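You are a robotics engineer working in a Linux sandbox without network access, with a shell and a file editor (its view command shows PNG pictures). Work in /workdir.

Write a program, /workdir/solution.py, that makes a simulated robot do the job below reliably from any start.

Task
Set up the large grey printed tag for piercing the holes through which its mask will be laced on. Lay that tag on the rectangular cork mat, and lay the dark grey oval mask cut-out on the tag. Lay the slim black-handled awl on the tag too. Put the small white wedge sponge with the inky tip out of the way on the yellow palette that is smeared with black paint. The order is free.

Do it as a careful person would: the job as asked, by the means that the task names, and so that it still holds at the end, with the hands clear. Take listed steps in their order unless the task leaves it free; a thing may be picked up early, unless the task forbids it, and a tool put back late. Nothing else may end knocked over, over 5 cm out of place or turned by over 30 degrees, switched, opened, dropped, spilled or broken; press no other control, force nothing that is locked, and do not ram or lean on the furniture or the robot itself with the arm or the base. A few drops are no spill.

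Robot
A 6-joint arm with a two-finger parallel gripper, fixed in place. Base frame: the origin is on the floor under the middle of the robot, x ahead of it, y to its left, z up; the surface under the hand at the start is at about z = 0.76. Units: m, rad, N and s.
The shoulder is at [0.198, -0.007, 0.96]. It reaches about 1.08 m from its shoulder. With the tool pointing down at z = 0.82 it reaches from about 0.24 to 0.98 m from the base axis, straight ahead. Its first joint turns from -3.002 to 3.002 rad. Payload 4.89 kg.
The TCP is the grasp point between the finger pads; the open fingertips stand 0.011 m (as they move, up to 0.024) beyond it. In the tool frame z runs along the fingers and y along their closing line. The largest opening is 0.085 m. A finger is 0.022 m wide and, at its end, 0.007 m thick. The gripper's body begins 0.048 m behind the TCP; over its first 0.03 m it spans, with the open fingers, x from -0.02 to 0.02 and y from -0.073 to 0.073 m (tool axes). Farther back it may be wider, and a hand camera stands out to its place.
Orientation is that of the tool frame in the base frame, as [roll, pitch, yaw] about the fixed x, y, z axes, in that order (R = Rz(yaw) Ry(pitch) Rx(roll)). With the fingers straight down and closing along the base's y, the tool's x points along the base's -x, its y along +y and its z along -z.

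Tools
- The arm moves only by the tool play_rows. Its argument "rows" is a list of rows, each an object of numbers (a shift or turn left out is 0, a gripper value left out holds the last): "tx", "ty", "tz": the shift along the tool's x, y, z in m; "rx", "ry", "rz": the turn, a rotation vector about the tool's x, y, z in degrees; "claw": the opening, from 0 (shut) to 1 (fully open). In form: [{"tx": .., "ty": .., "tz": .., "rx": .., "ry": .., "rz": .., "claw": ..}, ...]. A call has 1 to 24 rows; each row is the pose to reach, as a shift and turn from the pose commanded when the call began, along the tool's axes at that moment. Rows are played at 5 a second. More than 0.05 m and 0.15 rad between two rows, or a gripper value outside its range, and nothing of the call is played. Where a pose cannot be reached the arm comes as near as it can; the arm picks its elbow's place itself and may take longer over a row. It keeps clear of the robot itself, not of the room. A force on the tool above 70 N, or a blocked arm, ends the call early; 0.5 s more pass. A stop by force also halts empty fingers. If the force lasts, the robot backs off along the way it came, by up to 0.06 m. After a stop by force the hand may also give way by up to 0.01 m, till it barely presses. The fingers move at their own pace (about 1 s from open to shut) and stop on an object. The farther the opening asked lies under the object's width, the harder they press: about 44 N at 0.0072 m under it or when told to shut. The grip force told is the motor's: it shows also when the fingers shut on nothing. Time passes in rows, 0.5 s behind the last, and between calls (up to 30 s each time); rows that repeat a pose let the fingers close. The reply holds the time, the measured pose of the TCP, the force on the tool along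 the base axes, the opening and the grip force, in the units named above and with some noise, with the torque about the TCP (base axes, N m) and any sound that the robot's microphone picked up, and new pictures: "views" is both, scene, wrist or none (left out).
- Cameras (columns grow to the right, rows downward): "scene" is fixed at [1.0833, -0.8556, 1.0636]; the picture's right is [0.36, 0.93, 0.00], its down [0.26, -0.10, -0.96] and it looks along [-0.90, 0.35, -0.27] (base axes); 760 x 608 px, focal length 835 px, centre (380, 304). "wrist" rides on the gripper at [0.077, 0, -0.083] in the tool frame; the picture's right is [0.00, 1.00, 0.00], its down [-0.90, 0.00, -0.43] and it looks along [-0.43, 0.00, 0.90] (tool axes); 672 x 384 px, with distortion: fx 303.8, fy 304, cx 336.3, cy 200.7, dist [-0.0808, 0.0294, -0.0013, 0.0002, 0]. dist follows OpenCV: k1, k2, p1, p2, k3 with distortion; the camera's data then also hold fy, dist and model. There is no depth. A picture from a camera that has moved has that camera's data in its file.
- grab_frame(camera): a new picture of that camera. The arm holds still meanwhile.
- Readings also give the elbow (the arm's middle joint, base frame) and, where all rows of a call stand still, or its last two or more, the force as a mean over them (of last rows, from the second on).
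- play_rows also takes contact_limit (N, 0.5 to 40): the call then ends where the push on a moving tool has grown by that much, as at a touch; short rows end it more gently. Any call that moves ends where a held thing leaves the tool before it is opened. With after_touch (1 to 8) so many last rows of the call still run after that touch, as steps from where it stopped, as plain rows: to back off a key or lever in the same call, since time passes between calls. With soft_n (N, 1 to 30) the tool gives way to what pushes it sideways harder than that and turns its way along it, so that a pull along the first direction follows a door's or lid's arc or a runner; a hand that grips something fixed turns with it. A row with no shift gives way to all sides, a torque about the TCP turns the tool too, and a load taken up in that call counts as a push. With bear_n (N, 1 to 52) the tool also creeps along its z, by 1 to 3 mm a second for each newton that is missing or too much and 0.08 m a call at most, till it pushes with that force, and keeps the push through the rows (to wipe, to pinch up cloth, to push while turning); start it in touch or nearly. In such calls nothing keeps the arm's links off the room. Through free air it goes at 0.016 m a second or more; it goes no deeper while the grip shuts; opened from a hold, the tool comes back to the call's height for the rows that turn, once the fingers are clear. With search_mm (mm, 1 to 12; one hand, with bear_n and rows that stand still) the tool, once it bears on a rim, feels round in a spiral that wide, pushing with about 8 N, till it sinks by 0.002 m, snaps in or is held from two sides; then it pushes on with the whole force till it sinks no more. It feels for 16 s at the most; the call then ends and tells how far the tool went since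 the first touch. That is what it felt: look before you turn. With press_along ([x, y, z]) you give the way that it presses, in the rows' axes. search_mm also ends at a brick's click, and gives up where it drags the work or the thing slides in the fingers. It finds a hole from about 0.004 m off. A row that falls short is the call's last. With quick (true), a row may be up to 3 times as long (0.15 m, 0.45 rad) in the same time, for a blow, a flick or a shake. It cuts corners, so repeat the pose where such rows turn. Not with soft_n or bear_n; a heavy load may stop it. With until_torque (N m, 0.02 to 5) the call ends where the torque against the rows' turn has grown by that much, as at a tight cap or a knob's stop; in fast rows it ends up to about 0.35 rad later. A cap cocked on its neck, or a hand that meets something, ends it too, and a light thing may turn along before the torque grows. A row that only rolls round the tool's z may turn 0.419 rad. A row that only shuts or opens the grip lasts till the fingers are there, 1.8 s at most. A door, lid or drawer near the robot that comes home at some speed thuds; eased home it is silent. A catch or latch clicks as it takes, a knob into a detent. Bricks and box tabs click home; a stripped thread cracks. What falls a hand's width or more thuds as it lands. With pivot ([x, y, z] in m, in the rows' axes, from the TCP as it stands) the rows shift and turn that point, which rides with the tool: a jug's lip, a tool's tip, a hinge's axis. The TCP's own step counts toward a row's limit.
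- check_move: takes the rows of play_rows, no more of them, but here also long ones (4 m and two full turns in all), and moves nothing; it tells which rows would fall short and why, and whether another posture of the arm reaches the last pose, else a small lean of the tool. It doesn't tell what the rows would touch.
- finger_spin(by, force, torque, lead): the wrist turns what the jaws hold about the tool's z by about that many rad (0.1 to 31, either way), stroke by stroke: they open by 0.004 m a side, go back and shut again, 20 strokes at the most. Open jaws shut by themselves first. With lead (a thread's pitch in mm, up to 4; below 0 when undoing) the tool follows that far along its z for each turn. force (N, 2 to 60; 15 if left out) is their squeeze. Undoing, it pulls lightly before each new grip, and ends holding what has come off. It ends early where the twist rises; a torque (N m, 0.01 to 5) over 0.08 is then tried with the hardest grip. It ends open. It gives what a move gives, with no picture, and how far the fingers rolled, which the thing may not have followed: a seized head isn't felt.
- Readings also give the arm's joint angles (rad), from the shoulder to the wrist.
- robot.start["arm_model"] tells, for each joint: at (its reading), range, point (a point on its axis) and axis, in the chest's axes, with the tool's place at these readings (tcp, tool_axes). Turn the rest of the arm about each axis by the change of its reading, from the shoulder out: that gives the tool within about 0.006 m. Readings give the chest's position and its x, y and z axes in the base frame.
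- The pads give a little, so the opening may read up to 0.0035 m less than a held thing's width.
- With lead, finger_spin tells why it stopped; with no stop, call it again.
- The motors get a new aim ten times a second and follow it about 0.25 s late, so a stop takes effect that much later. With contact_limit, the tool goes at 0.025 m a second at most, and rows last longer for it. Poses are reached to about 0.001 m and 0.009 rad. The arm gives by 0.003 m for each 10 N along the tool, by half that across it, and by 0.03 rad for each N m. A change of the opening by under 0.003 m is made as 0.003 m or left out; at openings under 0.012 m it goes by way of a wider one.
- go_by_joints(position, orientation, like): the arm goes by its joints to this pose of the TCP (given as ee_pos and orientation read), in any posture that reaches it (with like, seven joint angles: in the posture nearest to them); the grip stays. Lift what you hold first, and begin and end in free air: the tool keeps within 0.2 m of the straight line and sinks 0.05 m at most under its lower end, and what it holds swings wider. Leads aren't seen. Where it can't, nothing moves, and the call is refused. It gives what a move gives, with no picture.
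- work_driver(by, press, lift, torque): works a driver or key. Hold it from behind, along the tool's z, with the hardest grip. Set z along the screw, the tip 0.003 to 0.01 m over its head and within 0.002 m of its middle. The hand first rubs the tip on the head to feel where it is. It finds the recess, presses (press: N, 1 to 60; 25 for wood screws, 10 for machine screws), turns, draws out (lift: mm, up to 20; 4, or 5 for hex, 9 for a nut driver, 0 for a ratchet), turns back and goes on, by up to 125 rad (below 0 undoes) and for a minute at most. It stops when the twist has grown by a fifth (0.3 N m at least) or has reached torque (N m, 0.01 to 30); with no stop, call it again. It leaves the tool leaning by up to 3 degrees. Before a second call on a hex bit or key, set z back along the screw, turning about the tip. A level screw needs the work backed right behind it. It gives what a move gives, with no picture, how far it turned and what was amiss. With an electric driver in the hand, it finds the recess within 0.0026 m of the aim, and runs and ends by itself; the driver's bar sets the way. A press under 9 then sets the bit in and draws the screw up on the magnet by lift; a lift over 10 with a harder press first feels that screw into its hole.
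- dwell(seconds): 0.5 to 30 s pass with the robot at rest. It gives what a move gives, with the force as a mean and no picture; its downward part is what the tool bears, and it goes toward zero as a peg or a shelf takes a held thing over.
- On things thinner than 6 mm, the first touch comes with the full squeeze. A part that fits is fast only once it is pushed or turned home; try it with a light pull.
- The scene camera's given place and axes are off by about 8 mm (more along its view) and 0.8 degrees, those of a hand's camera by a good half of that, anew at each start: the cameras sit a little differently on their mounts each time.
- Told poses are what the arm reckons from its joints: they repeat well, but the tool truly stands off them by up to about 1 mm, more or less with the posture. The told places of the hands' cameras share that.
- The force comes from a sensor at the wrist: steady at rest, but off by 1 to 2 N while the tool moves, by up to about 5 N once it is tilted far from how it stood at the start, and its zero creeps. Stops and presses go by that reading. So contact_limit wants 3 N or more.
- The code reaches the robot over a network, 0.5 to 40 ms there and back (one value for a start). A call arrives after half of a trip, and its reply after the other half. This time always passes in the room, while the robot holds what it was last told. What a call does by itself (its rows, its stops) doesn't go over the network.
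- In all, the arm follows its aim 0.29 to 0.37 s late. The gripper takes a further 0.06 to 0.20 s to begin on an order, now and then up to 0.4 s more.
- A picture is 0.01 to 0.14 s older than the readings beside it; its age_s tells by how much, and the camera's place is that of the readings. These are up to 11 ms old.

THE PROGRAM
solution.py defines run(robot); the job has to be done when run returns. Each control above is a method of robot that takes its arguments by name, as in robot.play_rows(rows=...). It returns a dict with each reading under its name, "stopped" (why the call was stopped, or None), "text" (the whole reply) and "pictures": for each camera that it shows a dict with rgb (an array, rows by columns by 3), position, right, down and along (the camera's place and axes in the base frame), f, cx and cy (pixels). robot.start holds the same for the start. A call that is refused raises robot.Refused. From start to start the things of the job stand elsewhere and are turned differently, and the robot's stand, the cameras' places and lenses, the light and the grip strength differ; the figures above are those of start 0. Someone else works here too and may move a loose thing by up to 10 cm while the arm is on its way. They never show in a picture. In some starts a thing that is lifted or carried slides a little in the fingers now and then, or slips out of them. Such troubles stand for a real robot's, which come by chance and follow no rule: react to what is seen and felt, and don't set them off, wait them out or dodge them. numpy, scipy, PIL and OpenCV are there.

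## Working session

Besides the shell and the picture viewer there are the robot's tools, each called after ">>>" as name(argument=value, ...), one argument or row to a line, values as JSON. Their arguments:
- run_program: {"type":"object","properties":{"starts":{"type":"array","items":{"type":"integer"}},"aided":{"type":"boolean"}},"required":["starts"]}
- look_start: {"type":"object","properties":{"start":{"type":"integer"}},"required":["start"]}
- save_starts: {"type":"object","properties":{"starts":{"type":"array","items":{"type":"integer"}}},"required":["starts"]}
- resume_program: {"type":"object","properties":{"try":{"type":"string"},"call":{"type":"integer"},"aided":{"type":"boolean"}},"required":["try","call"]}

Start 0 reads:
time_s: 0.0
ee_pos: [0.1742, -0.4048, 0.9977]
orientation: [3.141, 0.0, 3.141]
contact_force: [0.0, 0.0, 0.0]
moment: [0.0, 0.0, 0.0]
opening: 0.0851
finger_force: 0.1
joint angles: [-1.62, -0.161, 0.0, 2.094, 1.934, 1.571, -1.62]
elbow: [0.07, 0.0671, 1.3801]
chest position: [0.0001, -0.0001, 0.96]
chest axes: [[1.0, 0.0, 0.0], [0.0, 1.0, 0.0], [0.0, 0.0, 1.0]]
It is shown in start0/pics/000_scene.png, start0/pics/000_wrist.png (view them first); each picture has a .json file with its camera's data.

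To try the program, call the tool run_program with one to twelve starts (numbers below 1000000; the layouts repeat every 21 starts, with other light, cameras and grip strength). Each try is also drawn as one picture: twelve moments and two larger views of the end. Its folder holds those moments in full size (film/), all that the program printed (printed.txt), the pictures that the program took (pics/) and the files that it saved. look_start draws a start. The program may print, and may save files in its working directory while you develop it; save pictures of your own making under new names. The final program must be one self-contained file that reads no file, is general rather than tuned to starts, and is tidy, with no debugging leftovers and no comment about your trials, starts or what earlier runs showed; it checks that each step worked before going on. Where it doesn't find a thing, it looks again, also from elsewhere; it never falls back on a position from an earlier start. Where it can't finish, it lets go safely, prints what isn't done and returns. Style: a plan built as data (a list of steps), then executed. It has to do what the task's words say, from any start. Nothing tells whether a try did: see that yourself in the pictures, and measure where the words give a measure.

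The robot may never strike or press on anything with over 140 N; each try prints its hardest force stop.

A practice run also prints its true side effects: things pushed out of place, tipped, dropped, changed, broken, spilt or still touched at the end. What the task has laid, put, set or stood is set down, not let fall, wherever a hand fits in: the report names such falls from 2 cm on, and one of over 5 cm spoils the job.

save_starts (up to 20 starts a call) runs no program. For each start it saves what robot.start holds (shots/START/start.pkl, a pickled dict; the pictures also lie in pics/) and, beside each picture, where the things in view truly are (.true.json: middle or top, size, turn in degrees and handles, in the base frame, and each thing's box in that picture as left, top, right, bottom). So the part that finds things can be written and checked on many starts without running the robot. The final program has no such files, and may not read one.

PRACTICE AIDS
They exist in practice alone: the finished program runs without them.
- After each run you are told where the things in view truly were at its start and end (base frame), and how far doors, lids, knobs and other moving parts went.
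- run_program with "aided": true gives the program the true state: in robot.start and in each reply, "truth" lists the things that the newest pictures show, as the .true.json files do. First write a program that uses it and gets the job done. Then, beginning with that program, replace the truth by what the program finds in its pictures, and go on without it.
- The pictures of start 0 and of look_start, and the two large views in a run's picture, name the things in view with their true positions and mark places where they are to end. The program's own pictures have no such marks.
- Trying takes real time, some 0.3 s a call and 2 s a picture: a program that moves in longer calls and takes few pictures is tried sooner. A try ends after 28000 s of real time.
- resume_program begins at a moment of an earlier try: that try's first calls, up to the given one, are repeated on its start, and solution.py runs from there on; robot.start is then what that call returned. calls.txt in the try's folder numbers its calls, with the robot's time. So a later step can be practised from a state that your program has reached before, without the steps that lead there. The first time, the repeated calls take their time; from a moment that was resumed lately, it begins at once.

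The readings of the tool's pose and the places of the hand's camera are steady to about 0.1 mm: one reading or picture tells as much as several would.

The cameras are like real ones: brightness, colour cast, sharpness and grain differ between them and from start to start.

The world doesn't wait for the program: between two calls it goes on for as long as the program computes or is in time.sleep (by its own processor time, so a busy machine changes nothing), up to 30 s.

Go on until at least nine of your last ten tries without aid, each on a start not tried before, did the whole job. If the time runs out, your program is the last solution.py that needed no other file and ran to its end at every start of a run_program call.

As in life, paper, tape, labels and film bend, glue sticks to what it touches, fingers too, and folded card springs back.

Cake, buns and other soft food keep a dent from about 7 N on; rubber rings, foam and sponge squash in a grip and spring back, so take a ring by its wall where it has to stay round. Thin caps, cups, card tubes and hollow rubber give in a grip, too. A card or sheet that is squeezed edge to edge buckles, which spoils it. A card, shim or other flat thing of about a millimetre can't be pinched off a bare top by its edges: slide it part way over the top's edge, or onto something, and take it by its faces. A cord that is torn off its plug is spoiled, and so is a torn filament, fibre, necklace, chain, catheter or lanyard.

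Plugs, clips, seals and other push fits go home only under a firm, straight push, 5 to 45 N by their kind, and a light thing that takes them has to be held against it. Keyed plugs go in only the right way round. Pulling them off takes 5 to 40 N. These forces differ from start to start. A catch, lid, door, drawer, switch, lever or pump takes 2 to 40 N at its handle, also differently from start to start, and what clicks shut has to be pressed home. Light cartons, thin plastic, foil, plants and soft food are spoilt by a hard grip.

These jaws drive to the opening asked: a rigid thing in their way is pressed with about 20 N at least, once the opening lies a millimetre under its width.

```bash
cd /workdir; ls -laR . | head -50; cat start0/pics/*.json; nproc; free -g; python3 -c "import cv2, scipy, numpy, sys; print(cv2.__version__, scipy.__version__, numpy.__version__, sys.version)"; pip list 2>/dev/null
```

```text
.:
total 16
drwxr-xr-x  4 agent agent 4096 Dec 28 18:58 .
drwxr-xr-x 22 root  root  4096 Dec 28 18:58 ..
drwxr-xr-x  2 agent agent 4096 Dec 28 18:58 pics
drwxr-xr-x  3 agent agent 4096 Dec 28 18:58 start0

./pics:
total 8
drwxr-xr-x 2 agent agent 4096 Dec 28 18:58 .
drwxr-xr-x 4 agent agent 4096 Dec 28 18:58 ..

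./start0:
total 12
drwxr-xr-x 3 agent agent 4096 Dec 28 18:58 .
drwxr-xr-x 4 agent agent 4096 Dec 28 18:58 ..
drwxr-xr-x 2 agent agent 4096 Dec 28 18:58 pics

./start0/pics:
total 980
drwxr-xr-x 2 agent agent   4096 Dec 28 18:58 .
drwxr-xr-x 3 agent agent   4096 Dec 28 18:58 ..
-rw-r--r-- 1 agent agent    190 Jan  1  1970 000_scene.json
-rw-r--r-- 1 agent agent 625303 Jan  1  1970 000_scene.png
-rw-r--r-- 1 agent agent    275 Jan  1  1970 000_wrist.json
-rw-r--r-- 1 agent agent 359077 Jan  1  1970 000_wrist.png
{"position": [1.0833, -0.8556, 1.0636], "right": [0.364, 0.9314, 0.0], "down": [0.256, -0.1, -0.9615], "along": [-0.8955, 0.35, -0.2748], "f": 835.2, "cx": 380.0, "cy": 304.0, "age_s": 0.09}{"position": [0.0973, -0.4049, 1.0819], "right": [0.0001, 1.0, 0.0006], "down": [0.9028, -0.0004, 0.4301], "along": [0.4301, 0.0005, -0.9028], "f": 303.8, "cx": 336.3, "cy": 200.7, "fy": 304.0, "dist": [-0.0808, 0.0294, -0.0013, 0.0002, 0], "model": "radial", "age_s": 0.068}2
               total        used        free      shared  buff/cache   available
Mem:               3           0           3           0           0           3
Swap:              0           0           0
4.12.0 1.16.1 2.3.5 3.13.15 (main, Aug  5 2026, 12:25:43) [GCC 15.3.0]
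```

View /workdir/start0/pics/000_scene.png

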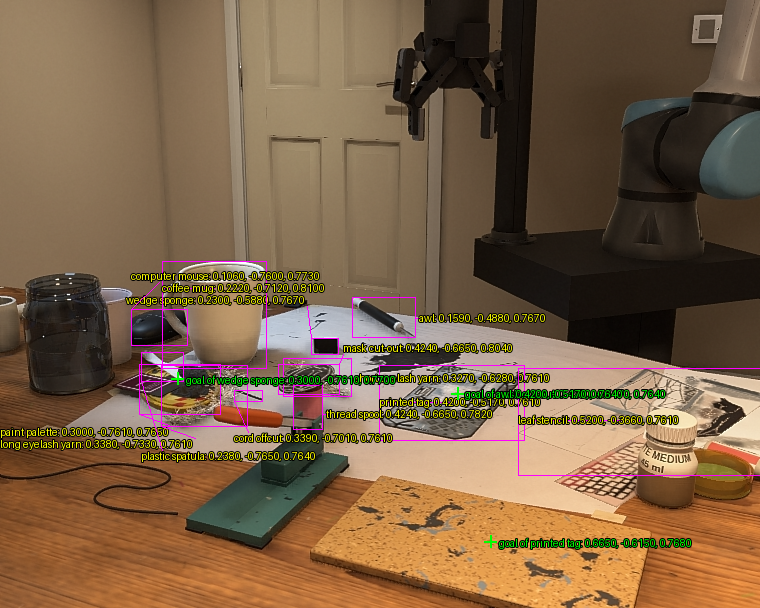

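View /workdir/start0/pics/000_wrist.png

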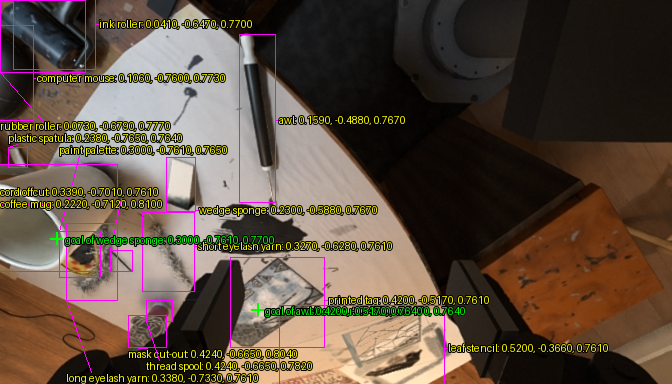

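>>> save_starts(
  starts=[0,1,2,3,4,5,6,7,8,9,10,11,12,13,14,15,16,17,18,19],
)

```text
shots/0: start.pkl, pics/000_scene.true.json, pics/000_wrist.true.json
shots/1: start.pkl, pics/000_scene.true.json, pics/000_wrist.true.json
shots/2: start.pkl, pics/000_scene.true.json, pics/000_wrist.true.json
shots/3: start.pkl, pics/000_scene.true.json, pics/000_wrist.true.json
shots/4: start.pkl, pics/000_scene.true.json, pics/000_wrist.true.json
shots/5: start.pkl, pics/000_scene.true.json, pics/000_wrist.true.json
shots/6: start.pkl, pics/000_scene.true.json, pics/000_wrist.true.json
shots/7: start.pkl, pics/000_scene.true.json, pics/000_wrist.true.json
shots/8: start.pkl, pics/000_scene.true.json, pics/000_wrist.true.json
shots/9: start.pkl, pics/000_scene.true.json, pics/000_wrist.true.json
shots/10: start.pkl, pics/000_scene.true.json, pics/000_wrist.true.json
shots/11: start.pkl, pics/000_scene.true.json, pics/000_wrist.true.json
shots/12: start.pkl, pics/000_scene.true.json, pics/000_wrist.true.json
shots/13: start.pkl, pics/000_scene.true.json, pics/000_wrist.true.json
shots/14: start.pkl, pics/000_scene.true.json, pics/000_wrist.true.json
shots/15: start.pkl, pics/000_scene.true.json, pics/000_wrist.true.json
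shots/16: start.pkl, pics/000_scene.true.json, pics/000_wrist.true.json
shots/17: start.pkl, pics/000_scene.true.json, pics/000_wrist.true.json
shots/18: start.pkl, pics/000_scene.true.json, pics/000_wrist.true.json
shots/19: start.pkl, pics/000_scene.true.json, pics/000_wrist.true.json
```

>>> save_starts(
  starts=[20,21,22],
)

```text
shots/20: start.pkl, pics/000_scene.true.json, pics/000_wrist.true.json
shots/21: start.pkl, pics/000_scene.true.json, pics/000_wrist.true.json
shots/22: start.pkl, pics/000_scene.true.json, pics/000_wrist.true.json
```

```bash
cd /workdir; ls shots shots/0 shots/0/pics; cat shots/0/pics/*.true.json; python3 -c "
import pickle
d=pickle.load(open('shots/0/start.pkl','rb'))
for k,v in d.items():
    if k!='pictures': print(k,v)
print({k:(v if k!='rgb' else v.shape) for k,v in d['pictures']['wrist'].items()})
"
```

```text
shots:
0
1
10
11
12
13
14
15
16
17
18
19
2
20
21
22
3
4
5
6
7
8
9

shots/0:
pics
start.pkl

shots/0/pics:
000_scene.json
000_scene.png
000_scene.true.json
000_wrist.json
000_wrist.png
000_wrist.true.json
{"time_s": 0.0, "things": [{"name": "printed tag", "centre": [0.42, -0.517, 0.761], "size": [0.088, 0.171, 0.001], "yaw": -137.0, "tilt": 0, "foot_top_z": [0.76, 0.761], "box": [379, 365, 524, 440]}, {"name": "cork piercing mat", "top": [0.665, -0.615, 0.768], "size": [0.2, 0.114], "yaw": -135.0}, {"name": "mask cut-out", "centre": [0.424, -0.665, 0.804], "size": [0.051, 0.076, 0.001], "yaw": -135.0, "tilt": 0, "foot_top_z": [0.803, 0.804], "box": [278, 364, 339, 394]}, {"name": "awl", "centre": [0.159, -0.488, 0.767], "size": [0.176, 0.014, 0.014], "yaw": 4.0, "tilt": 0, "foot_top_z": [0.76, 0.774], "box": [352, 297, 415, 337]}, {"name": "wedge sponge", "centre": [0.23, -0.588, 0.767], "corners": [[0.24, -0.603, 0.762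], [0.252, -0.579, 0.764], [0.209, -0.572, 0.765], [0.199, -0.591, 0.761]], "top_z": 0.779, "box": [311, 338, 338, 354]}, {"name": "paint palette", "centre": [0.3, -0.761, 0.765], "size": [0.106, 0.103, 0.009], "yaw": -135.0, "tilt": 0, "foot_top_z": [0.76, 0.769], "box": [139, 364, 220, 414]}, {"name": "ink roller", "centre": [0.041, -0.647, 0.77], "size": [0.066, 0.098, 0.02], "yaw": -135.0, "tilt": 0, "foot_top_z": [0.76, 0.78]}, {"name": "coffee mug", "centre": [0.222, -0.712, 0.81], "size": [0.12, 0.089, 0.1], "yaw": -127.0, "tilt": 0, "foot_top_z": [0.76, 0.861], "box": [162, 261, 266, 368]}, {"name": "short eyelash yarn", "centre": [0.327, -0.628, 0.761], "corners": [[0.372, -0.613, 0.761], [0.372, -0.613, 0.761], [0.279, -0.637, 0.761], [0.279, -0.637, 0.761]], "top_z": 0.761, "box": [283, 358, 351, 396]}, {"name": "rubber roller", "centre": [0.073, -0.679, 0.777], "moves": "turns", "axis": [-0.71, -0.71, 0.0], "pivot": [0.073, -0.679, 0.777], "now": -0.0, "shut_open": [0.0, 360.0]}, {"name": "cord offcut", "centre": [0.339, -0.701, 0.761], "corners": [[0.356, -0.691, 0.761], [0.356, -0.691, 0.761], [0.321, -0.71, 0.761], [0.321, -0.71, 0.761]], "top_z": 0.761, "box": [234, 390, 262, 401]}, {"name": "thread spool", "centre": [0.424, -0.665, 0.782], "size": [0.028, 0.028, 0.043], "yaw": -135.0, "tilt": 0, "foot_top_z": [0.76, 0.803], "box": [293, 385, 322, 429]}, {"name": "leaf stencil", "centre": [0.52, -0.366, 0.761], "corners": [[0.626, -0.447, 0.761], [0.53, -0.233, 0.761], [0.413, -0.285, 0.761], [0.509, -0.499, 0.76]], "top_z": 0.761, "own_corners": [[0.53, -0.233, 0.761], [0.413, -0.285, 0.761], [0.509, -0.499, 0.76], [0.626, -0.447, 0.761]], "lies_open": 1.0, "box": [518, 368, 760, 475]}, {"name": "computer mouse", "centre": [0.106, -0.76, 0.773], "size":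 [0.062, 0.098, 0.025], "yaw": -135.0, "tilt": 0, "foot_top_z": [0.76, 0.785], "box": [131, 309, 187, 345]}, {"name": "long eyelash yarn", "centre": [0.338, -0.733, 0.761], "corners": [[0.383, -0.78, 0.761], [0.382, -0.768, 0.761], [0.282, -0.71, 0.761], [0.274, -0.715, 0.761]], "top_z": 0.761, "box": [161, 365, 247, 426]}, {"name": "plastic spatula", "centre": [0.238, -0.765, 0.764], "size": [0.107, 0.069, 0.012], "yaw": -135.0, "tilt": 4, "foot_top_z": [0.756, 0.772], "box": [141, 352, 183, 381]}]}{"time_s": 0.0, "things": [{"name": "printed tag", "centre": [0.42, -0.517, 0.761], "size": [0.088, 0.171, 0.001], "yaw": -137.0, "tilt": 0, "foot_top_z": [0.76, 0.761], "box": [230, 257, 324, 347]}, {"name": "cork piercing mat", "top": [0.665, -0.615, 0.768], "size": [0.2, 0.114], "yaw": -135.0}, {"name": "mask cut-out", "centre": [0.424, -0.665, 0.804], "size": [0.051, 0.076, 0.001], "yaw": -135.0, "tilt": 0, "foot_top_z": [0.803, 0.804], "box": [128, 315, 166, 347]}, {"name": "awl", "centre": [0.159, -0.488, 0.767], "size": [0.176, 0.014, 0.014], "yaw": 4.0, "tilt": 0, "foot_top_z": [0.76, 0.774], "box": [239, 34, 275, 202]}, {"name": "wedge sponge", "centre": [0.23, -0.588, 0.767], "corners": [[0.24, -0.603, 0.762], [0.252, -0.579, 0.764], [0.209, -0.572, 0.765], [0.199, -0.591, 0.761]], "top_z": 0.779, "box": [166, 157, 195, 211]}, {"name": "paint palette", "centre": [0.3, -0.761, 0.765], "size": [0.106, 0.103, 0.009], "yaw": -135.0, "tilt": 0, "foot_top_z": [0.76, 0.769], "box": [59, 231, 100, 277]}, {"name": "ink roller", "centre": [0.041, -0.647, 0.77], "size": [0.066, 0.098, 0.02], "yaw": -135.0, "tilt": 0, "foot_top_z": [0.76, 0.78], "box": [13, -2, 95, 69]}, {"name": "coffee mug", "centre": [0.222, -0.712, 0.81], "size": [0.12, 0.089, 0.1], "yaw": -127.0, "tilt": 0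, "foot_top_z": [0.76, 0.861], "box": [-15, 164, 117, 271]}, {"name": "short eyelash yarn", "centre": [0.327, -0.628, 0.761], "corners": [[0.372, -0.613, 0.761], [0.372, -0.613, 0.761], [0.279, -0.637, 0.761], [0.279, -0.637, 0.761]], "top_z": 0.761, "box": [142, 212, 194, 291]}, {"name": "rubber roller", "centre": [0.073, -0.679, 0.777], "moves": "turns", "axis": [-0.71, -0.71, 0.0], "pivot": [0.073, -0.679, 0.777], "now": -0.0, "shut_open": [0.0, 360.0], "box": [0, 0, 85, 72]}, {"name": "cord offcut", "centre": [0.339, -0.701, 0.761], "corners": [[0.356, -0.691, 0.761], [0.356, -0.691, 0.761], [0.321, -0.71, 0.761], [0.321, -0.71, 0.761]], "top_z": 0.761, "box": [110, 250, 132, 271]}, {"name": "thread spool", "centre": [0.424, -0.665, 0.782], "size": [0.028, 0.028, 0.043], "yaw": -135.0, "tilt": 0, "foot_top_z": [0.76, 0.803], "box": [146, 300, 172, 321]}, {"name": "leaf stencil", "centre": [0.52, -0.366, 0.761], "corners": [[0.626, -0.447, 0.761], [0.53, -0.233, 0.761], [0.413, -0.285, 0.761], [0.509, -0.499, 0.76]], "top_z": 0.761, "own_corners": [[0.53, -0.233, 0.761], [0.413, -0.285, 0.761], [0.509, -0.499, 0.76], [0.626, -0.447, 0.761]], "lies_open": 1.0, "box": [279, 305, 444, 393]}, {"name": "computer mouse", "centre": [0.106, -0.76, 0.773], "size": [0.062, 0.098, 0.025], "yaw": -135.0, "tilt": 0, "foot_top_z": [0.76, 0.785], "box": [-18, 25, 33, 120]}, {"name": "long eyelash yarn", "centre": [0.338, -0.733, 0.761], "corners": [[0.383, -0.78, 0.761], [0.382, -0.768, 0.761], [0.282, -0.71, 0.761], [0.274, -0.715, 0.761]], "top_z": 0.761, "box": [66, 223, 117, 300]}, {"name": "plastic spatula", "centre": [0.238, -0.765, 0.764], "size": [0.107, 0.069, 0.012], "yaw": -135.0, "tilt": 4, "foot_top_z": [0.756, 0.772], "box": [8, 147, 27, 167]}]}stopped None
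text time_s: 0.0
ee_pos: [0.1742, -0.4048, 0.9977]
orientation: [3.141, 0.0, 3.141]
contact_force: [0.0, 0.0, 0.0]
moment: [0.0, 0.0, 0.0]
opening: 0.0851
finger_force: 0.1
joint angles: [-1.62, -0.161, 0.0, 2.094, 1.934, 1.571, -1.62]
elbow: [0.07, 0.0671, 1.3801]
chest position: [0.0001, -0.0001, 0.96]
chest axes: [[1.0, 0.0, 0.0], [0.0, 1.0, 0.0], [0.0, 0.0, 1.0]]
time_s 0.0
ee_pos [0.1742, -0.4048, 0.9977]
orientation [3.141, 0.0, 3.141]
contact_force [0.0, 0.0, 0.0]
moment [0.0, 0.0, 0.0]
opening 0.0851
finger_force 0.1
joint angles [-1.62, -0.161, 0.0, 2.094, 1.934, 1.571, -1.62]
elbow [0.07, 0.0671, 1.3801]
chest position [0.0001, -0.0001, 0.96]
chest axes [[1.0, 0.0, 0.0], [0.0, 1.0, 0.0], [0.0, 0.0, 1.0]]
arm_model {'at': [-1.61967, -0.1597, 0.0, 2.09474, 1.9347, 1.57115, -1.61967], 'range': [[-2.96706, 2.96706], [-1.65806, 1.95477], [0.0, 0.0], [0.03491, 2.86234], [-1.15192, 4.76475], [-2.96706, 2.96706], [-3.05433, 3.05433]], 'point': [[0.06, 0.0, 0.0], [0.1978, -0.0067, 0.0], [0.1978, -0.0067, 0.0], [0.0703, 0.0672, 0.4196], [0.0524, -0.2987, 0.28], [0.1792, -0.3049, 0.28], [0.1743, -0.4047, 0.1799]], 'axis': [[0.0, 0.0, 1.0], [0.9988, -0.0489, 0.0], [0.0, 0.0, 0.0], [0.9988, -0.0489, 0.0], [-0.9988, 0.0489, 0.0], [0.0489, 0.9988, 0.0003], [-0.0003, 0.0003, -1.0]], 'slides': [False, False, False, False, False, False, False], 'tcp': [0.1743, -0.4047, 0.0379], 'tool_axes': [[-1.0, 0.0, 0.0003], [0.0, 1.0, 0.0003], [-0.0003, 0.0003, -1.0]]}
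{'position': array([ 0.0973, -0.4049,  1.0819]), 'right': array([1.e-04, 1.e+00, 6.e-04]), 'down': array([ 9.028e-01, -4.000e-04,  4.301e-01]), 'along': array([ 4.301e-01,  5.000e-04, -9.028e-01]), 'f': 303.8, 'cx': 336.3, 'cy': 200.7, 'fy': 304.0, 'dist': array([-0.0808,  0.0294, -0.0013,  0.0002,  0.    ]), 'model': 'radial', 'age_s': 0.068, 'rgb': (384, 672, 3)}
```

```bash
cd /workdir; cat > tab.py <<'E'
import json,pickle,numpy as np
for s in range(23):
    d=pickle.load(open(f'shots/{s}/start.pkl','rb'))
    T=json.load(open(f'shots/{s}/pics/000_scene.true.json'))['things']
    print('---',s,d['ee_pos'],d['orientation'],d['pictures']['scene']['position'],d['chest position'],d['arm_model']['point'][1])
    for t in T:
        if t['name'] in('printed tag','cork piercing mat','mask cut-out','awl','wedge sponge','paint palette','coffee mug','thread spool'):
            print('   ',t['name'][:10],t.get('centre',t.get('top')),t.get('size',''),t.get('yaw',''),t.get('tilt',''),t.get('top_z',''))
E
python3 tab.py | head -120
python3 -c "
from PIL import Image
for k in range(2):
  W=Image.new('RGB',(760*2,608*2))
  for i in range(4): W.paste(Image.open(f'shots/{k*4+i}/pics/000_scene.png'),(760*(i%2),608*(i//2)))
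  W.save(f'/tmp/m{k}.png')
"
```

```text
--- 0 [0.1742, -0.4048, 0.9977] [3.141, 0.0, 3.141] [ 1.0833 -0.8556  1.0636] [0.0001, -0.0001, 0.96] [0.1978, -0.0067, 0.0]
    printed ta [0.42, -0.517, 0.761] [0.088, 0.171, 0.001] -137.0 0 
    cork pierc [0.665, -0.615, 0.768] [0.2, 0.114] -135.0  
    mask cut-o [0.424, -0.665, 0.804] [0.051, 0.076, 0.001] -135.0 0 
    awl [0.159, -0.488, 0.767] [0.176, 0.014, 0.014] 4.0 0 
    wedge spon [0.23, -0.588, 0.767]    0.779
    paint pale [0.3, -0.761, 0.765] [0.106, 0.103, 0.009] -135.0 0 
    coffee mug [0.222, -0.712, 0.81] [0.12, 0.089, 0.1] -127.0 0 
    thread spo [0.424, -0.665, 0.782] [0.028, 0.028, 0.043] -135.0 0 
--- 1 [-0.1176, -0.7668, 1.0358] [-3.141, 0.0, -3.141] [ 1.1276 -0.3871  1.082 ] [-0.0, -0.0001, 0.9602] [0.1872, -0.0536, 0.0]
    printed ta [0.42, -0.517, 0.761] [0.088, 0.171, 0.001] -137.0 0 
    cork pierc [0.665, -0.615, 0.768] [0.2, 0.114] -135.0  
    mask cut-o [0.424, -0.665, 0.804] [0.051, 0.076, 0.001] -135.0 0 
    awl [0.177, -0.501, 0.767] [0.176, 0.014, 0.014] -168.0 0 
    wedge spon [0.23, -0.588, 0.767]    0.779
    paint pale [0.3, -0.761, 0.765] [0.106, 0.103, 0.009] -135.0 0 
    coffee mug [0.223, -0.712, 0.81] [0.12, 0.089, 0.1] -127.0 0 
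--- 2 [0.3699, -0.4619, 1.0176] [-3.141, 0.0, -3.141] [ 1.0396 -0.0225  1.0996] [-0.0, 0.0, 0.9602] [0.1898, 0.0469, 0.0]
    printed ta [0.491, -0.517, 0.761] [0.088, 0.171, 0.001] -137.0 0 
    cork pierc [0.736, -0.615, 0.768] [0.2, 0.114] -135.0  
    mask cut-o [0.495, -0.665, 0.804] [0.051, 0.076, 0.001] -135.0 0 
    awl [0.27, -0.519, 0.767] [0.176, 0.014, 0.014] 65.0 9 
    wedge spon [0.301, -0.588, 0.767]    0.779
    paint pale [0.371, -0.761, 0.765] [0.106, 0.103, 0.009] -135.0 0 
    coffee mug [0.293, -0.712, 0.81] [0.12, 0.089, 0.1] -127.0 0 
    thread spo [0.495, -0.665, 0.782] [0.028, 0.028, 0.043] -135.0 0 
--- 3 [0.4757, -0.3013, 0.9778] [3.141, 0.0, 3.142] [ 1.1247 -0.707   1.1161] [-0.0001, -0.0, 0.96] [0.1673, 0.0867, 0.0]
    printed ta [0.42, -0.517, 0.761] [0.088, 0.171, 0.001] -137.0 0 
    cork pierc [0.665, -0.615, 0.768] [0.2, 0.114] -135.0  
    mask cut-o [0.424, -0.665, 0.804] [0.051, 0.076, 0.001] -135.0 0 
    awl [0.161, -0.486, 0.767] [0.176, 0.014, 0.014] 72.0 9 
    wedge spon [0.23, -0.588, 0.767]    0.779
    paint pale [0.3, -0.761, 0.765] [0.106, 0.103, 0.009] -135.0 0 
    thread spo [0.424, -0.665, 0.782] [0.028, 0.028, 0.043] -135.0 0 
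--- 4 [0.4696, -0.2169, 0.9661] [3.141, 0.0, -3.142] [ 1.0482 -0.8772  1.168 ] [-0.0001, 0.0001, 0.96] [0.1571, 0.0981, 0.0]
    printed ta [0.42, -0.517, 0.761] [0.088, 0.171, 0.001] -137.0 0 
    cork pierc [0.665, -0.615, 0.768] [0.2, 0.114] -135.0  
    mask cut-o [0.424, -0.665, 0.804] [0.051, 0.076, 0.001] -135.0 0 
    awl [0.151, -0.5, 0.767] [0.176, 0.014, 0.014] -118.0 0 
    wedge spon [0.23, -0.588, 0.767]    0.779
    paint pale [0.3, -0.761, 0.765] [0.106, 0.103, 0.009] -135.0 0 
--- 5 [0.4165, -0.452, 0.9801] [-3.142, 0.0, -3.14] [ 1.0236 -0.9755  1.0627] [0.0001, 0.0, 0.96] [0.1853, 0.0579, 0.0]
    printed ta [0.42, -0.517, 0.761] [0.088, 0.171, 0.001] -137.0 0 
    cork pierc [0.665, -0.615, 0.768] [0.2, 0.114] -135.0  
    mask cut-o [0.424, -0.665, 0.804] [0.051, 0.076, 0.001] -135.0 0 
    awl [0.121, -0.589, 0.767] [0.176, 0.014, 0.014] -69.0 0 
    wedge spon [0.23, -0.588, 0.767]    0.779
    paint pale [0.3, -0.761, 0.765] [0.106, 0.103, 0.009] -135.0 0 
    thread spo [0.424, -0.665, 0.782] [0.028, 0.028, 0.043] -135.0 0 
--- 6 [0.3759, -0.387, 1.0312] [-3.14, 0.0, -3.14] [0.9721 0.1025 1.0512] [0.0001, 0.0, 0.96] [0.1864, 0.0554, 0.0]
    printed ta [0.455, -0.482, 0.761] [0.088, 0.171, 0.001] -137.0 0 
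    cork pierc [0.7, -0.58, 0.768] [0.2, 0.114] -135.0  
    mask cut-o [0.46, -0.629, 0.804] [0.051, 0.076, 0.001] -135.0 0 
    awl [0.196, -0.468, 0.767] [0.176, 0.014, 0.014] 33.0 0 
    wedge spon [0.265, -0.553, 0.767]    0.779
    paint pale [0.336, -0.725, 0.765] [0.106, 0.103, 0.009] -135.0 0 
    thread spo [0.46, -0.629, 0.782] [0.028, 0.028, 0.043] -135.0 0 
    coffee mug [0.258, -0.677, 0.81] [0.12, 0.089, 0.1] -127.0 0 
--- 7 [-0.1455, -0.7622, 0.934] [-3.141, 0.0, 3.141] [0.8413 0.0701 1.154 ] [0.0001, 0.0001, 0.9599] [0.1852, -0.058, 0.0]
    printed ta [0.42, -0.517, 0.761] [0.088, 0.171, 0.001] -137.0 0 
    cork pierc [0.665, -0.615, 0.768] [0.2, 0.114] -135.0  
    mask cut-o [0.424, -0.665, 0.804] [0.051, 0.076, 0.001] -135.0 0 
    awl [0.189, -0.462, 0.767] [0.176, 0.014, 0.014] -121.0 0 
    wedge spon [0.23, -0.588, 0.767]    0.779
    paint pale [0.3, -0.761, 0.765] [0.106, 0.103, 0.009] -135.0 0 
--- 8 [0.2227, -0.597, 0.9601] [3.14, 0.0, -3.141] [ 1.1247 -0.8754  1.1414] [-0.0002, 0.0, 0.9599] [0.1978, 0.0065, 0.0]
    printed ta [0.491, -0.517, 0.761] [0.088, 0.171, 0.001] -137.0 0 
    cork pierc [0.736, -0.615, 0.768] [0.2, 0.114] -135.0  
    mask cut-o [0.495, -0.665, 0.804] [0.051, 0.076, 0.001] -135.0 0 
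    awl [0.257, -0.443, 0.767] [0.176, 0.014, 0.014] 60.0 0 
    wedge spon [0.301, -0.588, 0.767]    0.779
    paint pale [0.371, -0.761, 0.765] [0.106, 0.103, 0.009] -135.0 0 
    coffee mug [0.293, -0.712, 0.81] [0.12, 0.089, 0.1] -127.0 0 
--- 9 [0.5115, -0.1153, 1.0227] [-3.142, 0.0, -3.14] [ 1.1941 -0.1201  1.0847] [-0.0, 0.0001, 0.9601] [0.1311, 0.1183, 0.0]
    printed ta [0.526, -0.482, 0.761] [0.088, 0.171, 0.001] -137.0 0 
    cork pierc [0.771, -0.58, 0.768] [0.2, 0.114] -135.0  
    mask cut-o [0.53, -0.629, 0.804] [0.051, 0.076, 0.001] -135.0 0 
    awl [0.361, -0.45, 0.767] [0.176, 0.014, 0.014] 112.0 0 
    wedge spon [0.336, -0.553, 0.767]    0.779
    paint pale [0.406, -0.725, 0.765] [0.106, 0.103, 0.009] -135.0 0 
--- 10 [0.2564, -0.4382, 1.0581] [-3.141, 0.0, 3.142] [ 1.1446 -0.4077  1.2417] [0.0001, -0.0, 0.96] [0.1967, 0.0191, 0.0]
    printed ta [0.455, -0.482, 0.761] [0.088, 0.171, 0.001] -137.0 0 
    cork pierc [0.7, -0.58, 0.768] [0.2, 0.114] -135.0  
    mask cut-o [0.46, -0.629, 0.804] [0.051, 0.076, 0.001] -135.0 0 
    awl [0.212, -0.438, 0.767] [0.176, 0.014, 0.014] -101.0 0 
    wedge spon [0.265, -0.553, 0.767]    0.779
    paint pale [0.336, -0.726, 0.765] [0.106, 0.103, 0.009] -135.0 0 
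    coffee mug [0.258, -0.677, 0.81] [0.12, 0.089, 0.1] -127.0 0 
    thread spo [0.46, -0.629, 0.782] [0.028, 0.028, 0.043] -135.0 0 
--- 11 [0.3435, -0.3433, 1.0605] [-3.141, -0.002, -3.141] [ 1.2148 -0.7881  1.1231] [0.0001, 0.0001, 0.9598] [0.1879, 0.0519, 0.0]
    printed ta [0.526, -0.552, 0.761] [0.088, 0.171, 0.001] -137.0 0 
    cork pierc [0.771, -0.65, 0.768] [0.2, 0.114] -135.0  
    mask cut-o [0.53, -0.7, 0.804] [0.051, 0.076, 0.001] -135.0 0 
    awl [0.287, -0.574, 0.767] [0.176, 0.014, 0.014] -116.0 9 
    wedge spon [0.336, -0.623, 0.767]    0.779
    paint pale [0.406, -0.796, 0.765] [0.106, 0.103, 0.009] -135.0 0 
--- 12 [0.2971, -0.3865, 1.0129] [-3.141, 0.0, -3.142] [ 0.9388 -0.0411  1.1763] [0.0, -0.0, 0.9598] [0.1937, 0.0342, 0.0]
    printed ta [0.42, -0.517, 0.761] [0.088, 0.171, 0.001] -137.0 0 
    cork pierc [0.665, -0.615, 0.768] [0.2, 0.114] -135.0  
    mask cut-o [0.424, -0.665, 0.804] [0.051, 0.076, 0.001] -135.0 0 
    awl [0.272, -0.498, 0.767] [0.176, 0.014, 0.014] 114.0 0 
    wedge spon [0.23, -0.588, 0.767]    0.779
    paint pale [0.3, -0.761, 0.765] [0.106, 0.103, 0.009] -135.0 0 
    thread spo [0.424, -0.665, 0.782] [0.028, 0.028, 0.043] -135.0 0 
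    coffee mug [0.223, -0.712, 0.81] [0.12, 0.089, 0.1] -127.0 0 
--- 13 [0.4079, -0.2745, 1.0397] [3.14, 0.002, 3.138] [ 1.0658 -0.0188  1.1144] [0.0, -0.0002, 0.9601] [0.1743, 0.0773, 0.0]
    printed ta [0.491, -0.517, 0.761] [0.088, 0.171, 0.001] -137.0 0 
    cork pierc [0.736, -0.615, 0.768] [0.2, 0.114] -135.0  
    mask cut-o [0.495, -0.665, 0.804] [0.051, 0.076, 0.001] -135.0 0 
    awl [0.258, -0.486, 0.767] [0.176, 0.014, 0.014] -44.0 0 
    wedge spon [0.301, -0.588, 0.767]    0.779
    paint pale [0.371, -0.761, 0.765] [0.106, 0.103, 0.009] -135.0 0 
--- 14 [0.3172, -0.4902, 0.9813] [-3.14, 0.0, 3.141] [ 0.8906 -1.0781  1.1717] [-0.0, 0.0, 0.9601] [0.1941, 0.0326, 0.0]
    printed ta [0.42, -0.517, 0.761] [0.088, 0.171, 0.001] -137.0 0 
    cork pierc [0.665, -0.615, 0.768] [0.2, 0.114] -135.0  
    mask cut-o [0.424, -0.665, 0.804] [0.051, 0.076, 0.001] -135.0 0 
    awl [0.18, -0.483, 0.767] [0.176, 0.014, 0.014] -108.0 0 
    wedge spon [0.23, -0.588, 0.767]    0.779
    paint pale [0.3, -0.761, 0.765] [0.106, 0.103, 0.009] -135.0 0 
    thread spo [0.424, -0.665, 0.782] [0.028, 0.028, 0.043] -135.0 0 
```

View /tmp/m0.png

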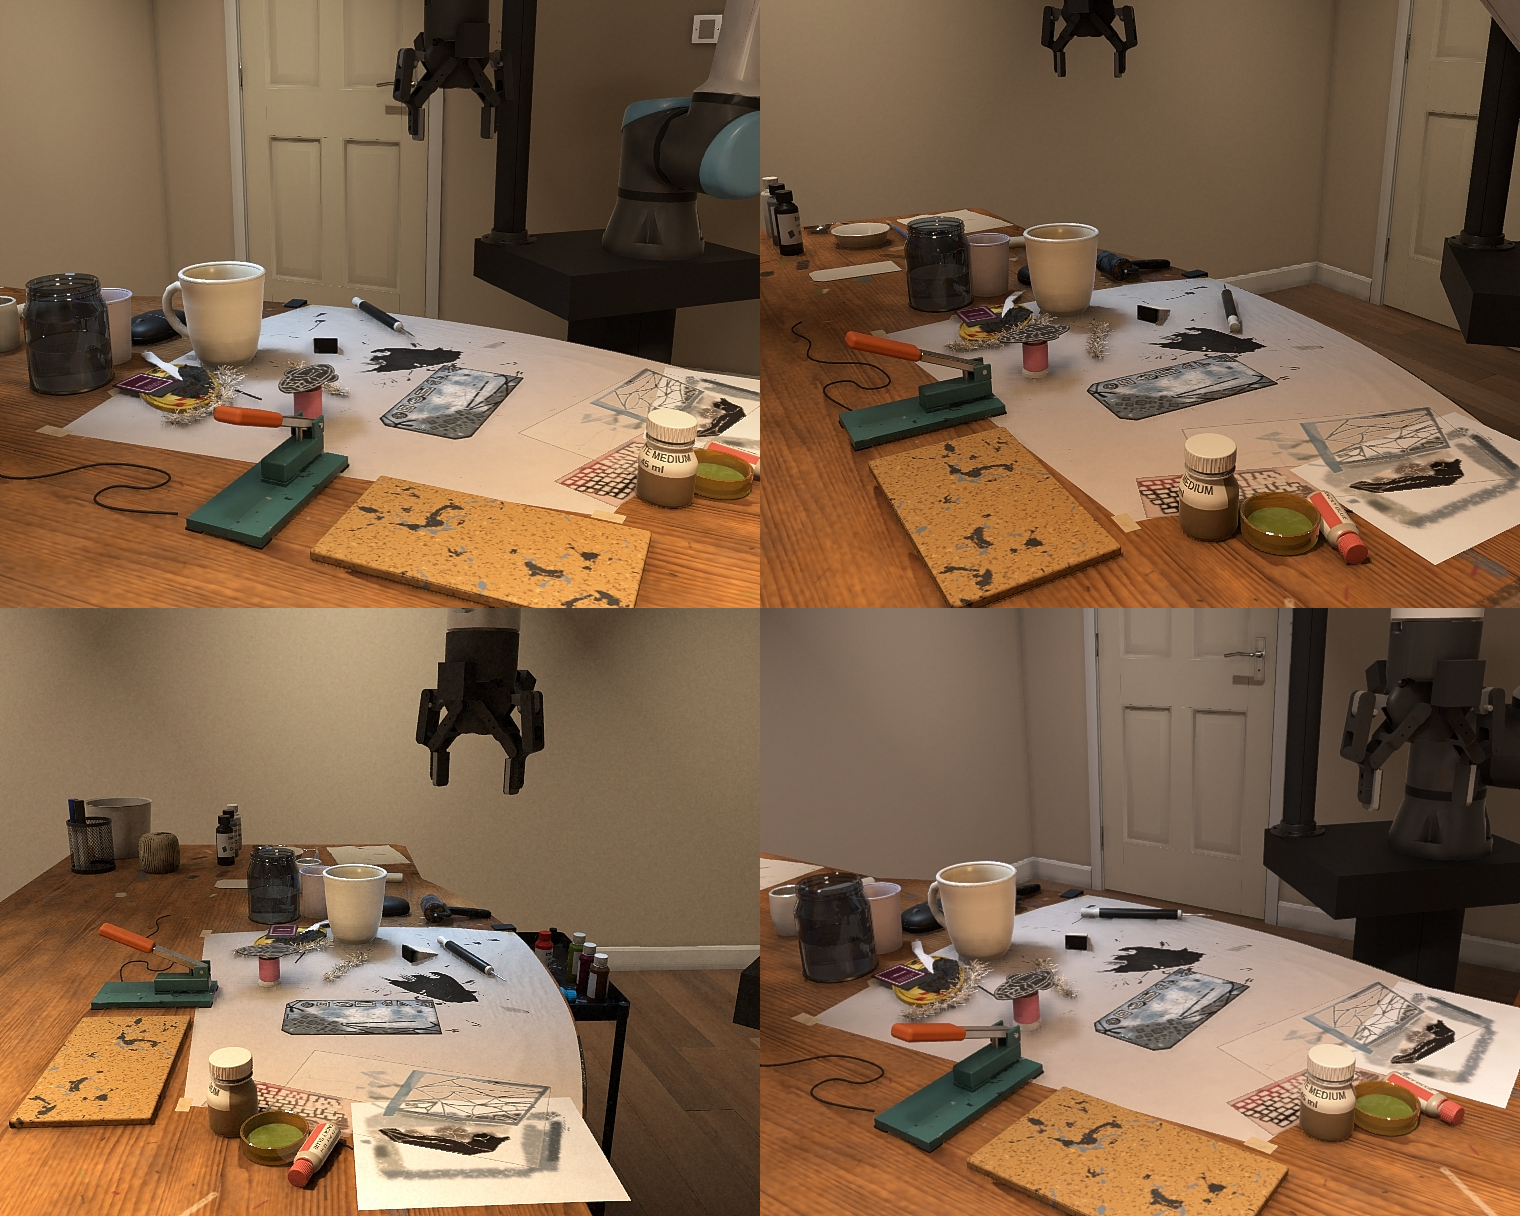

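```bash
cd /workdir; python3 tab.py | tail -n +120; python3 -c "
from PIL import Image
W=Image.new('RGB',(672*3,384*4))
for i in range(12): W.paste(Image.open(f'shots/{i}/pics/000_wrist.png'),(672*(i%3),384*(i//3)))
W.save(f'/tmp/w0.png')
Image.open('shots/1/pics/000_scene.png').crop((0,200,560,500)).resize((1680,900),Image.LANCZOS).save('/tmp/c.png')
"
```

```text
    thread spo [0.424, -0.665, 0.782] [0.028, 0.028, 0.043] -135.0 0 
    coffee mug [0.223, -0.712, 0.81] [0.12, 0.089, 0.1] -127.0 0 
--- 15 [0.3929, -0.3216, 1.0602] [3.141, 0.0, -3.142] [ 1.1155 -0.2252  1.1909] [-0.0003, -0.0001, 0.9598] [0.1805, 0.0672, 0.0]
    printed ta [0.491, -0.588, 0.761] [0.088, 0.171, 0.001] -137.0 0 
    cork pierc [0.736, -0.686, 0.768] [0.2, 0.114] -135.0  
    mask cut-o [0.495, -0.735, 0.804] [0.051, 0.076, 0.001] -135.0 0 
    awl [0.19, -0.608, 0.767] [0.176, 0.014, 0.014] -157.0 0 
    wedge spon [0.301, -0.659, 0.767]    0.779
    paint pale [0.371, -0.832, 0.765] [0.106, 0.103, 0.009] -135.0 0 
--- 16 [0.0818, -0.5468, 0.9665] [-3.141, 0.0, 3.142] [ 1.1713 -0.6249  1.182 ] [-0.0002, 0.0, 0.96] [0.195, -0.0285, 0.0]
    printed ta [0.491, -0.446, 0.761] [0.088, 0.171, 0.001] -137.0 0 
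    cork pierc [0.735, -0.544, 0.768] [0.2, 0.114] -135.0  
    mask cut-o [0.495, -0.594, 0.804] [0.051, 0.076, 0.001] -135.0 0 
    awl [0.207, -0.419, 0.767] [0.176, 0.014, 0.014] -146.0 0 
    wedge spon [0.301, -0.517, 0.767]    0.779
    paint pale [0.371, -0.69, 0.765] [0.106, 0.103, 0.009] -135.0 0 
    coffee mug [0.293, -0.641, 0.81] [0.12, 0.089, 0.1] -127.0 0 
--- 17 [0.4924, -0.3057, 1.0339] [-3.142, 0.0, 3.141] [ 1.1299 -0.5996  1.1516] [-0.0001, 0.0001, 0.96] [0.1656, 0.0889, 0.0]
    printed ta [0.42, -0.517, 0.761] [0.088, 0.171, 0.001] -137.0 0 
    cork pierc [0.665, -0.615, 0.768] [0.2, 0.114] -135.0  
    mask cut-o [0.424, -0.665, 0.804] [0.051, 0.076, 0.001] -135.0 0 
    awl [0.205, -0.512, 0.767] [0.176, 0.014, 0.014] 134.0 0 
    wedge spon [0.23, -0.588, 0.767]    0.779
    paint pale [0.3, -0.761, 0.765] [0.106, 0.103, 0.009] -135.0 0 
    thread spo [0.424, -0.665, 0.782] [0.028, 0.028, 0.043] -135.0 0 
--- 18 [0.4729, -0.3268, 1.0102] [-3.142, 0.0, 3.142] [ 1.1726 -0.4506  1.1571] [0.0001, -0.0001, 0.9601] [0.1704, 0.0829, 0.0]
    printed ta [0.455, -0.482, 0.761] [0.088, 0.171, 0.001] -137.0 0 
    cork pierc [0.7, -0.58, 0.768] [0.2, 0.114] -135.0  
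    mask cut-o [0.46, -0.629, 0.804] [0.051, 0.076, 0.001] -135.0 0 
    awl [0.191, -0.471, 0.767] [0.176, 0.014, 0.014] 87.0 0 
    wedge spon [0.265, -0.553, 0.767]    0.779
    paint pale [0.336, -0.726, 0.765] [0.106, 0.103, 0.009] -135.0 0 
    thread spo [0.46, -0.629, 0.782] [0.028, 0.028, 0.043] -135.0 0 
--- 19 [0.3849, -0.2581, 0.999] [-3.142, 0.0, -3.141] [0.8887 0.0311 1.1976] [-0.0, 0.0001, 0.9601] [0.1762, 0.0745, 0.0]
    printed ta [0.42, -0.517, 0.761] [0.088, 0.171, 0.001] -137.0 0 
    cork pierc [0.665, -0.615, 0.768] [0.2, 0.114] -135.0  
    mask cut-o [0.424, -0.665, 0.804] [0.051, 0.076, 0.001] -135.0 0 
    awl [0.226, -0.472, 0.767] [0.176, 0.014, 0.014] 124.0 1 
    wedge spon [0.23, -0.588, 0.767]    0.779
    paint pale [0.3, -0.761, 0.765] [0.106, 0.103, 0.009] -135.0 0 
--- 20 [0.4738, -0.1202, 0.9663] [3.141, 0.0, -3.142] [ 1.2308 -1.1083  1.316 ] [-0.0, 0.0, 0.9599] [0.1378, 0.114, 0.0]
    printed ta [0.42, -0.446, 0.761] [0.088, 0.171, 0.001] -137.0 0 
    cork pierc [0.665, -0.544, 0.768] [0.2, 0.114] -135.0  
    mask cut-o [0.424, -0.594, 0.804] [0.051, 0.076, 0.001] -135.0 0 
    awl [0.221, -0.393, 0.767] [0.176, 0.014, 0.014] -68.0 0 
    wedge spon [0.23, -0.517, 0.767]    0.779
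    paint pale [0.3, -0.69, 0.765] [0.106, 0.103, 0.009] -135.0 0 
--- 21 [-0.0103, -0.5311, 1.0215] [-3.141, 0.0, -3.14] [ 1.1542 -0.6216  1.0578] [0.0, -0.0, 0.9599] [0.1879, -0.0518, 0.0]
    printed ta [0.42, -0.517, 0.761] [0.088, 0.171, 0.001] -137.0 0 
    cork pierc [0.665, -0.615, 0.768] [0.2, 0.114] -135.0  
    mask cut-o [0.424, -0.665, 0.804] [0.051, 0.076, 0.001] -135.0 0 
    awl [0.159, -0.488, 0.767] [0.176, 0.014, 0.014] 4.0 0 
    wedge spon [0.23, -0.588, 0.767]    0.779
    paint pale [0.3, -0.761, 0.765] [0.106, 0.103, 0.009] -135.0 0 
    coffee mug [0.223, -0.712, 0.81] [0.12, 0.089, 0.1] -127.0 0 
--- 22 [0.4339, -0.1006, 0.9985] [-3.141, 0.0, -3.142] [1.0867 0.3495 1.3766] [-0.0, 0.0001, 0.9601] [0.1397, 0.1126, 0.0]
    printed ta [0.42, -0.517, 0.761] [0.088, 0.171, 0.001] -137.0 0 
    cork pierc [0.665, -0.615, 0.768] [0.2, 0.114] -135.0  
    mask cut-o [0.424, -0.665, 0.804] [0.051, 0.076, 0.001] -135.0 0 
    awl [0.177, -0.501, 0.767] [0.176, 0.014, 0.014] -168.0 0 
    wedge spon [0.23, -0.588, 0.767]    0.779
    paint pale [0.3, -0.761, 0.765] [0.106, 0.103, 0.009] -135.0 0 
```

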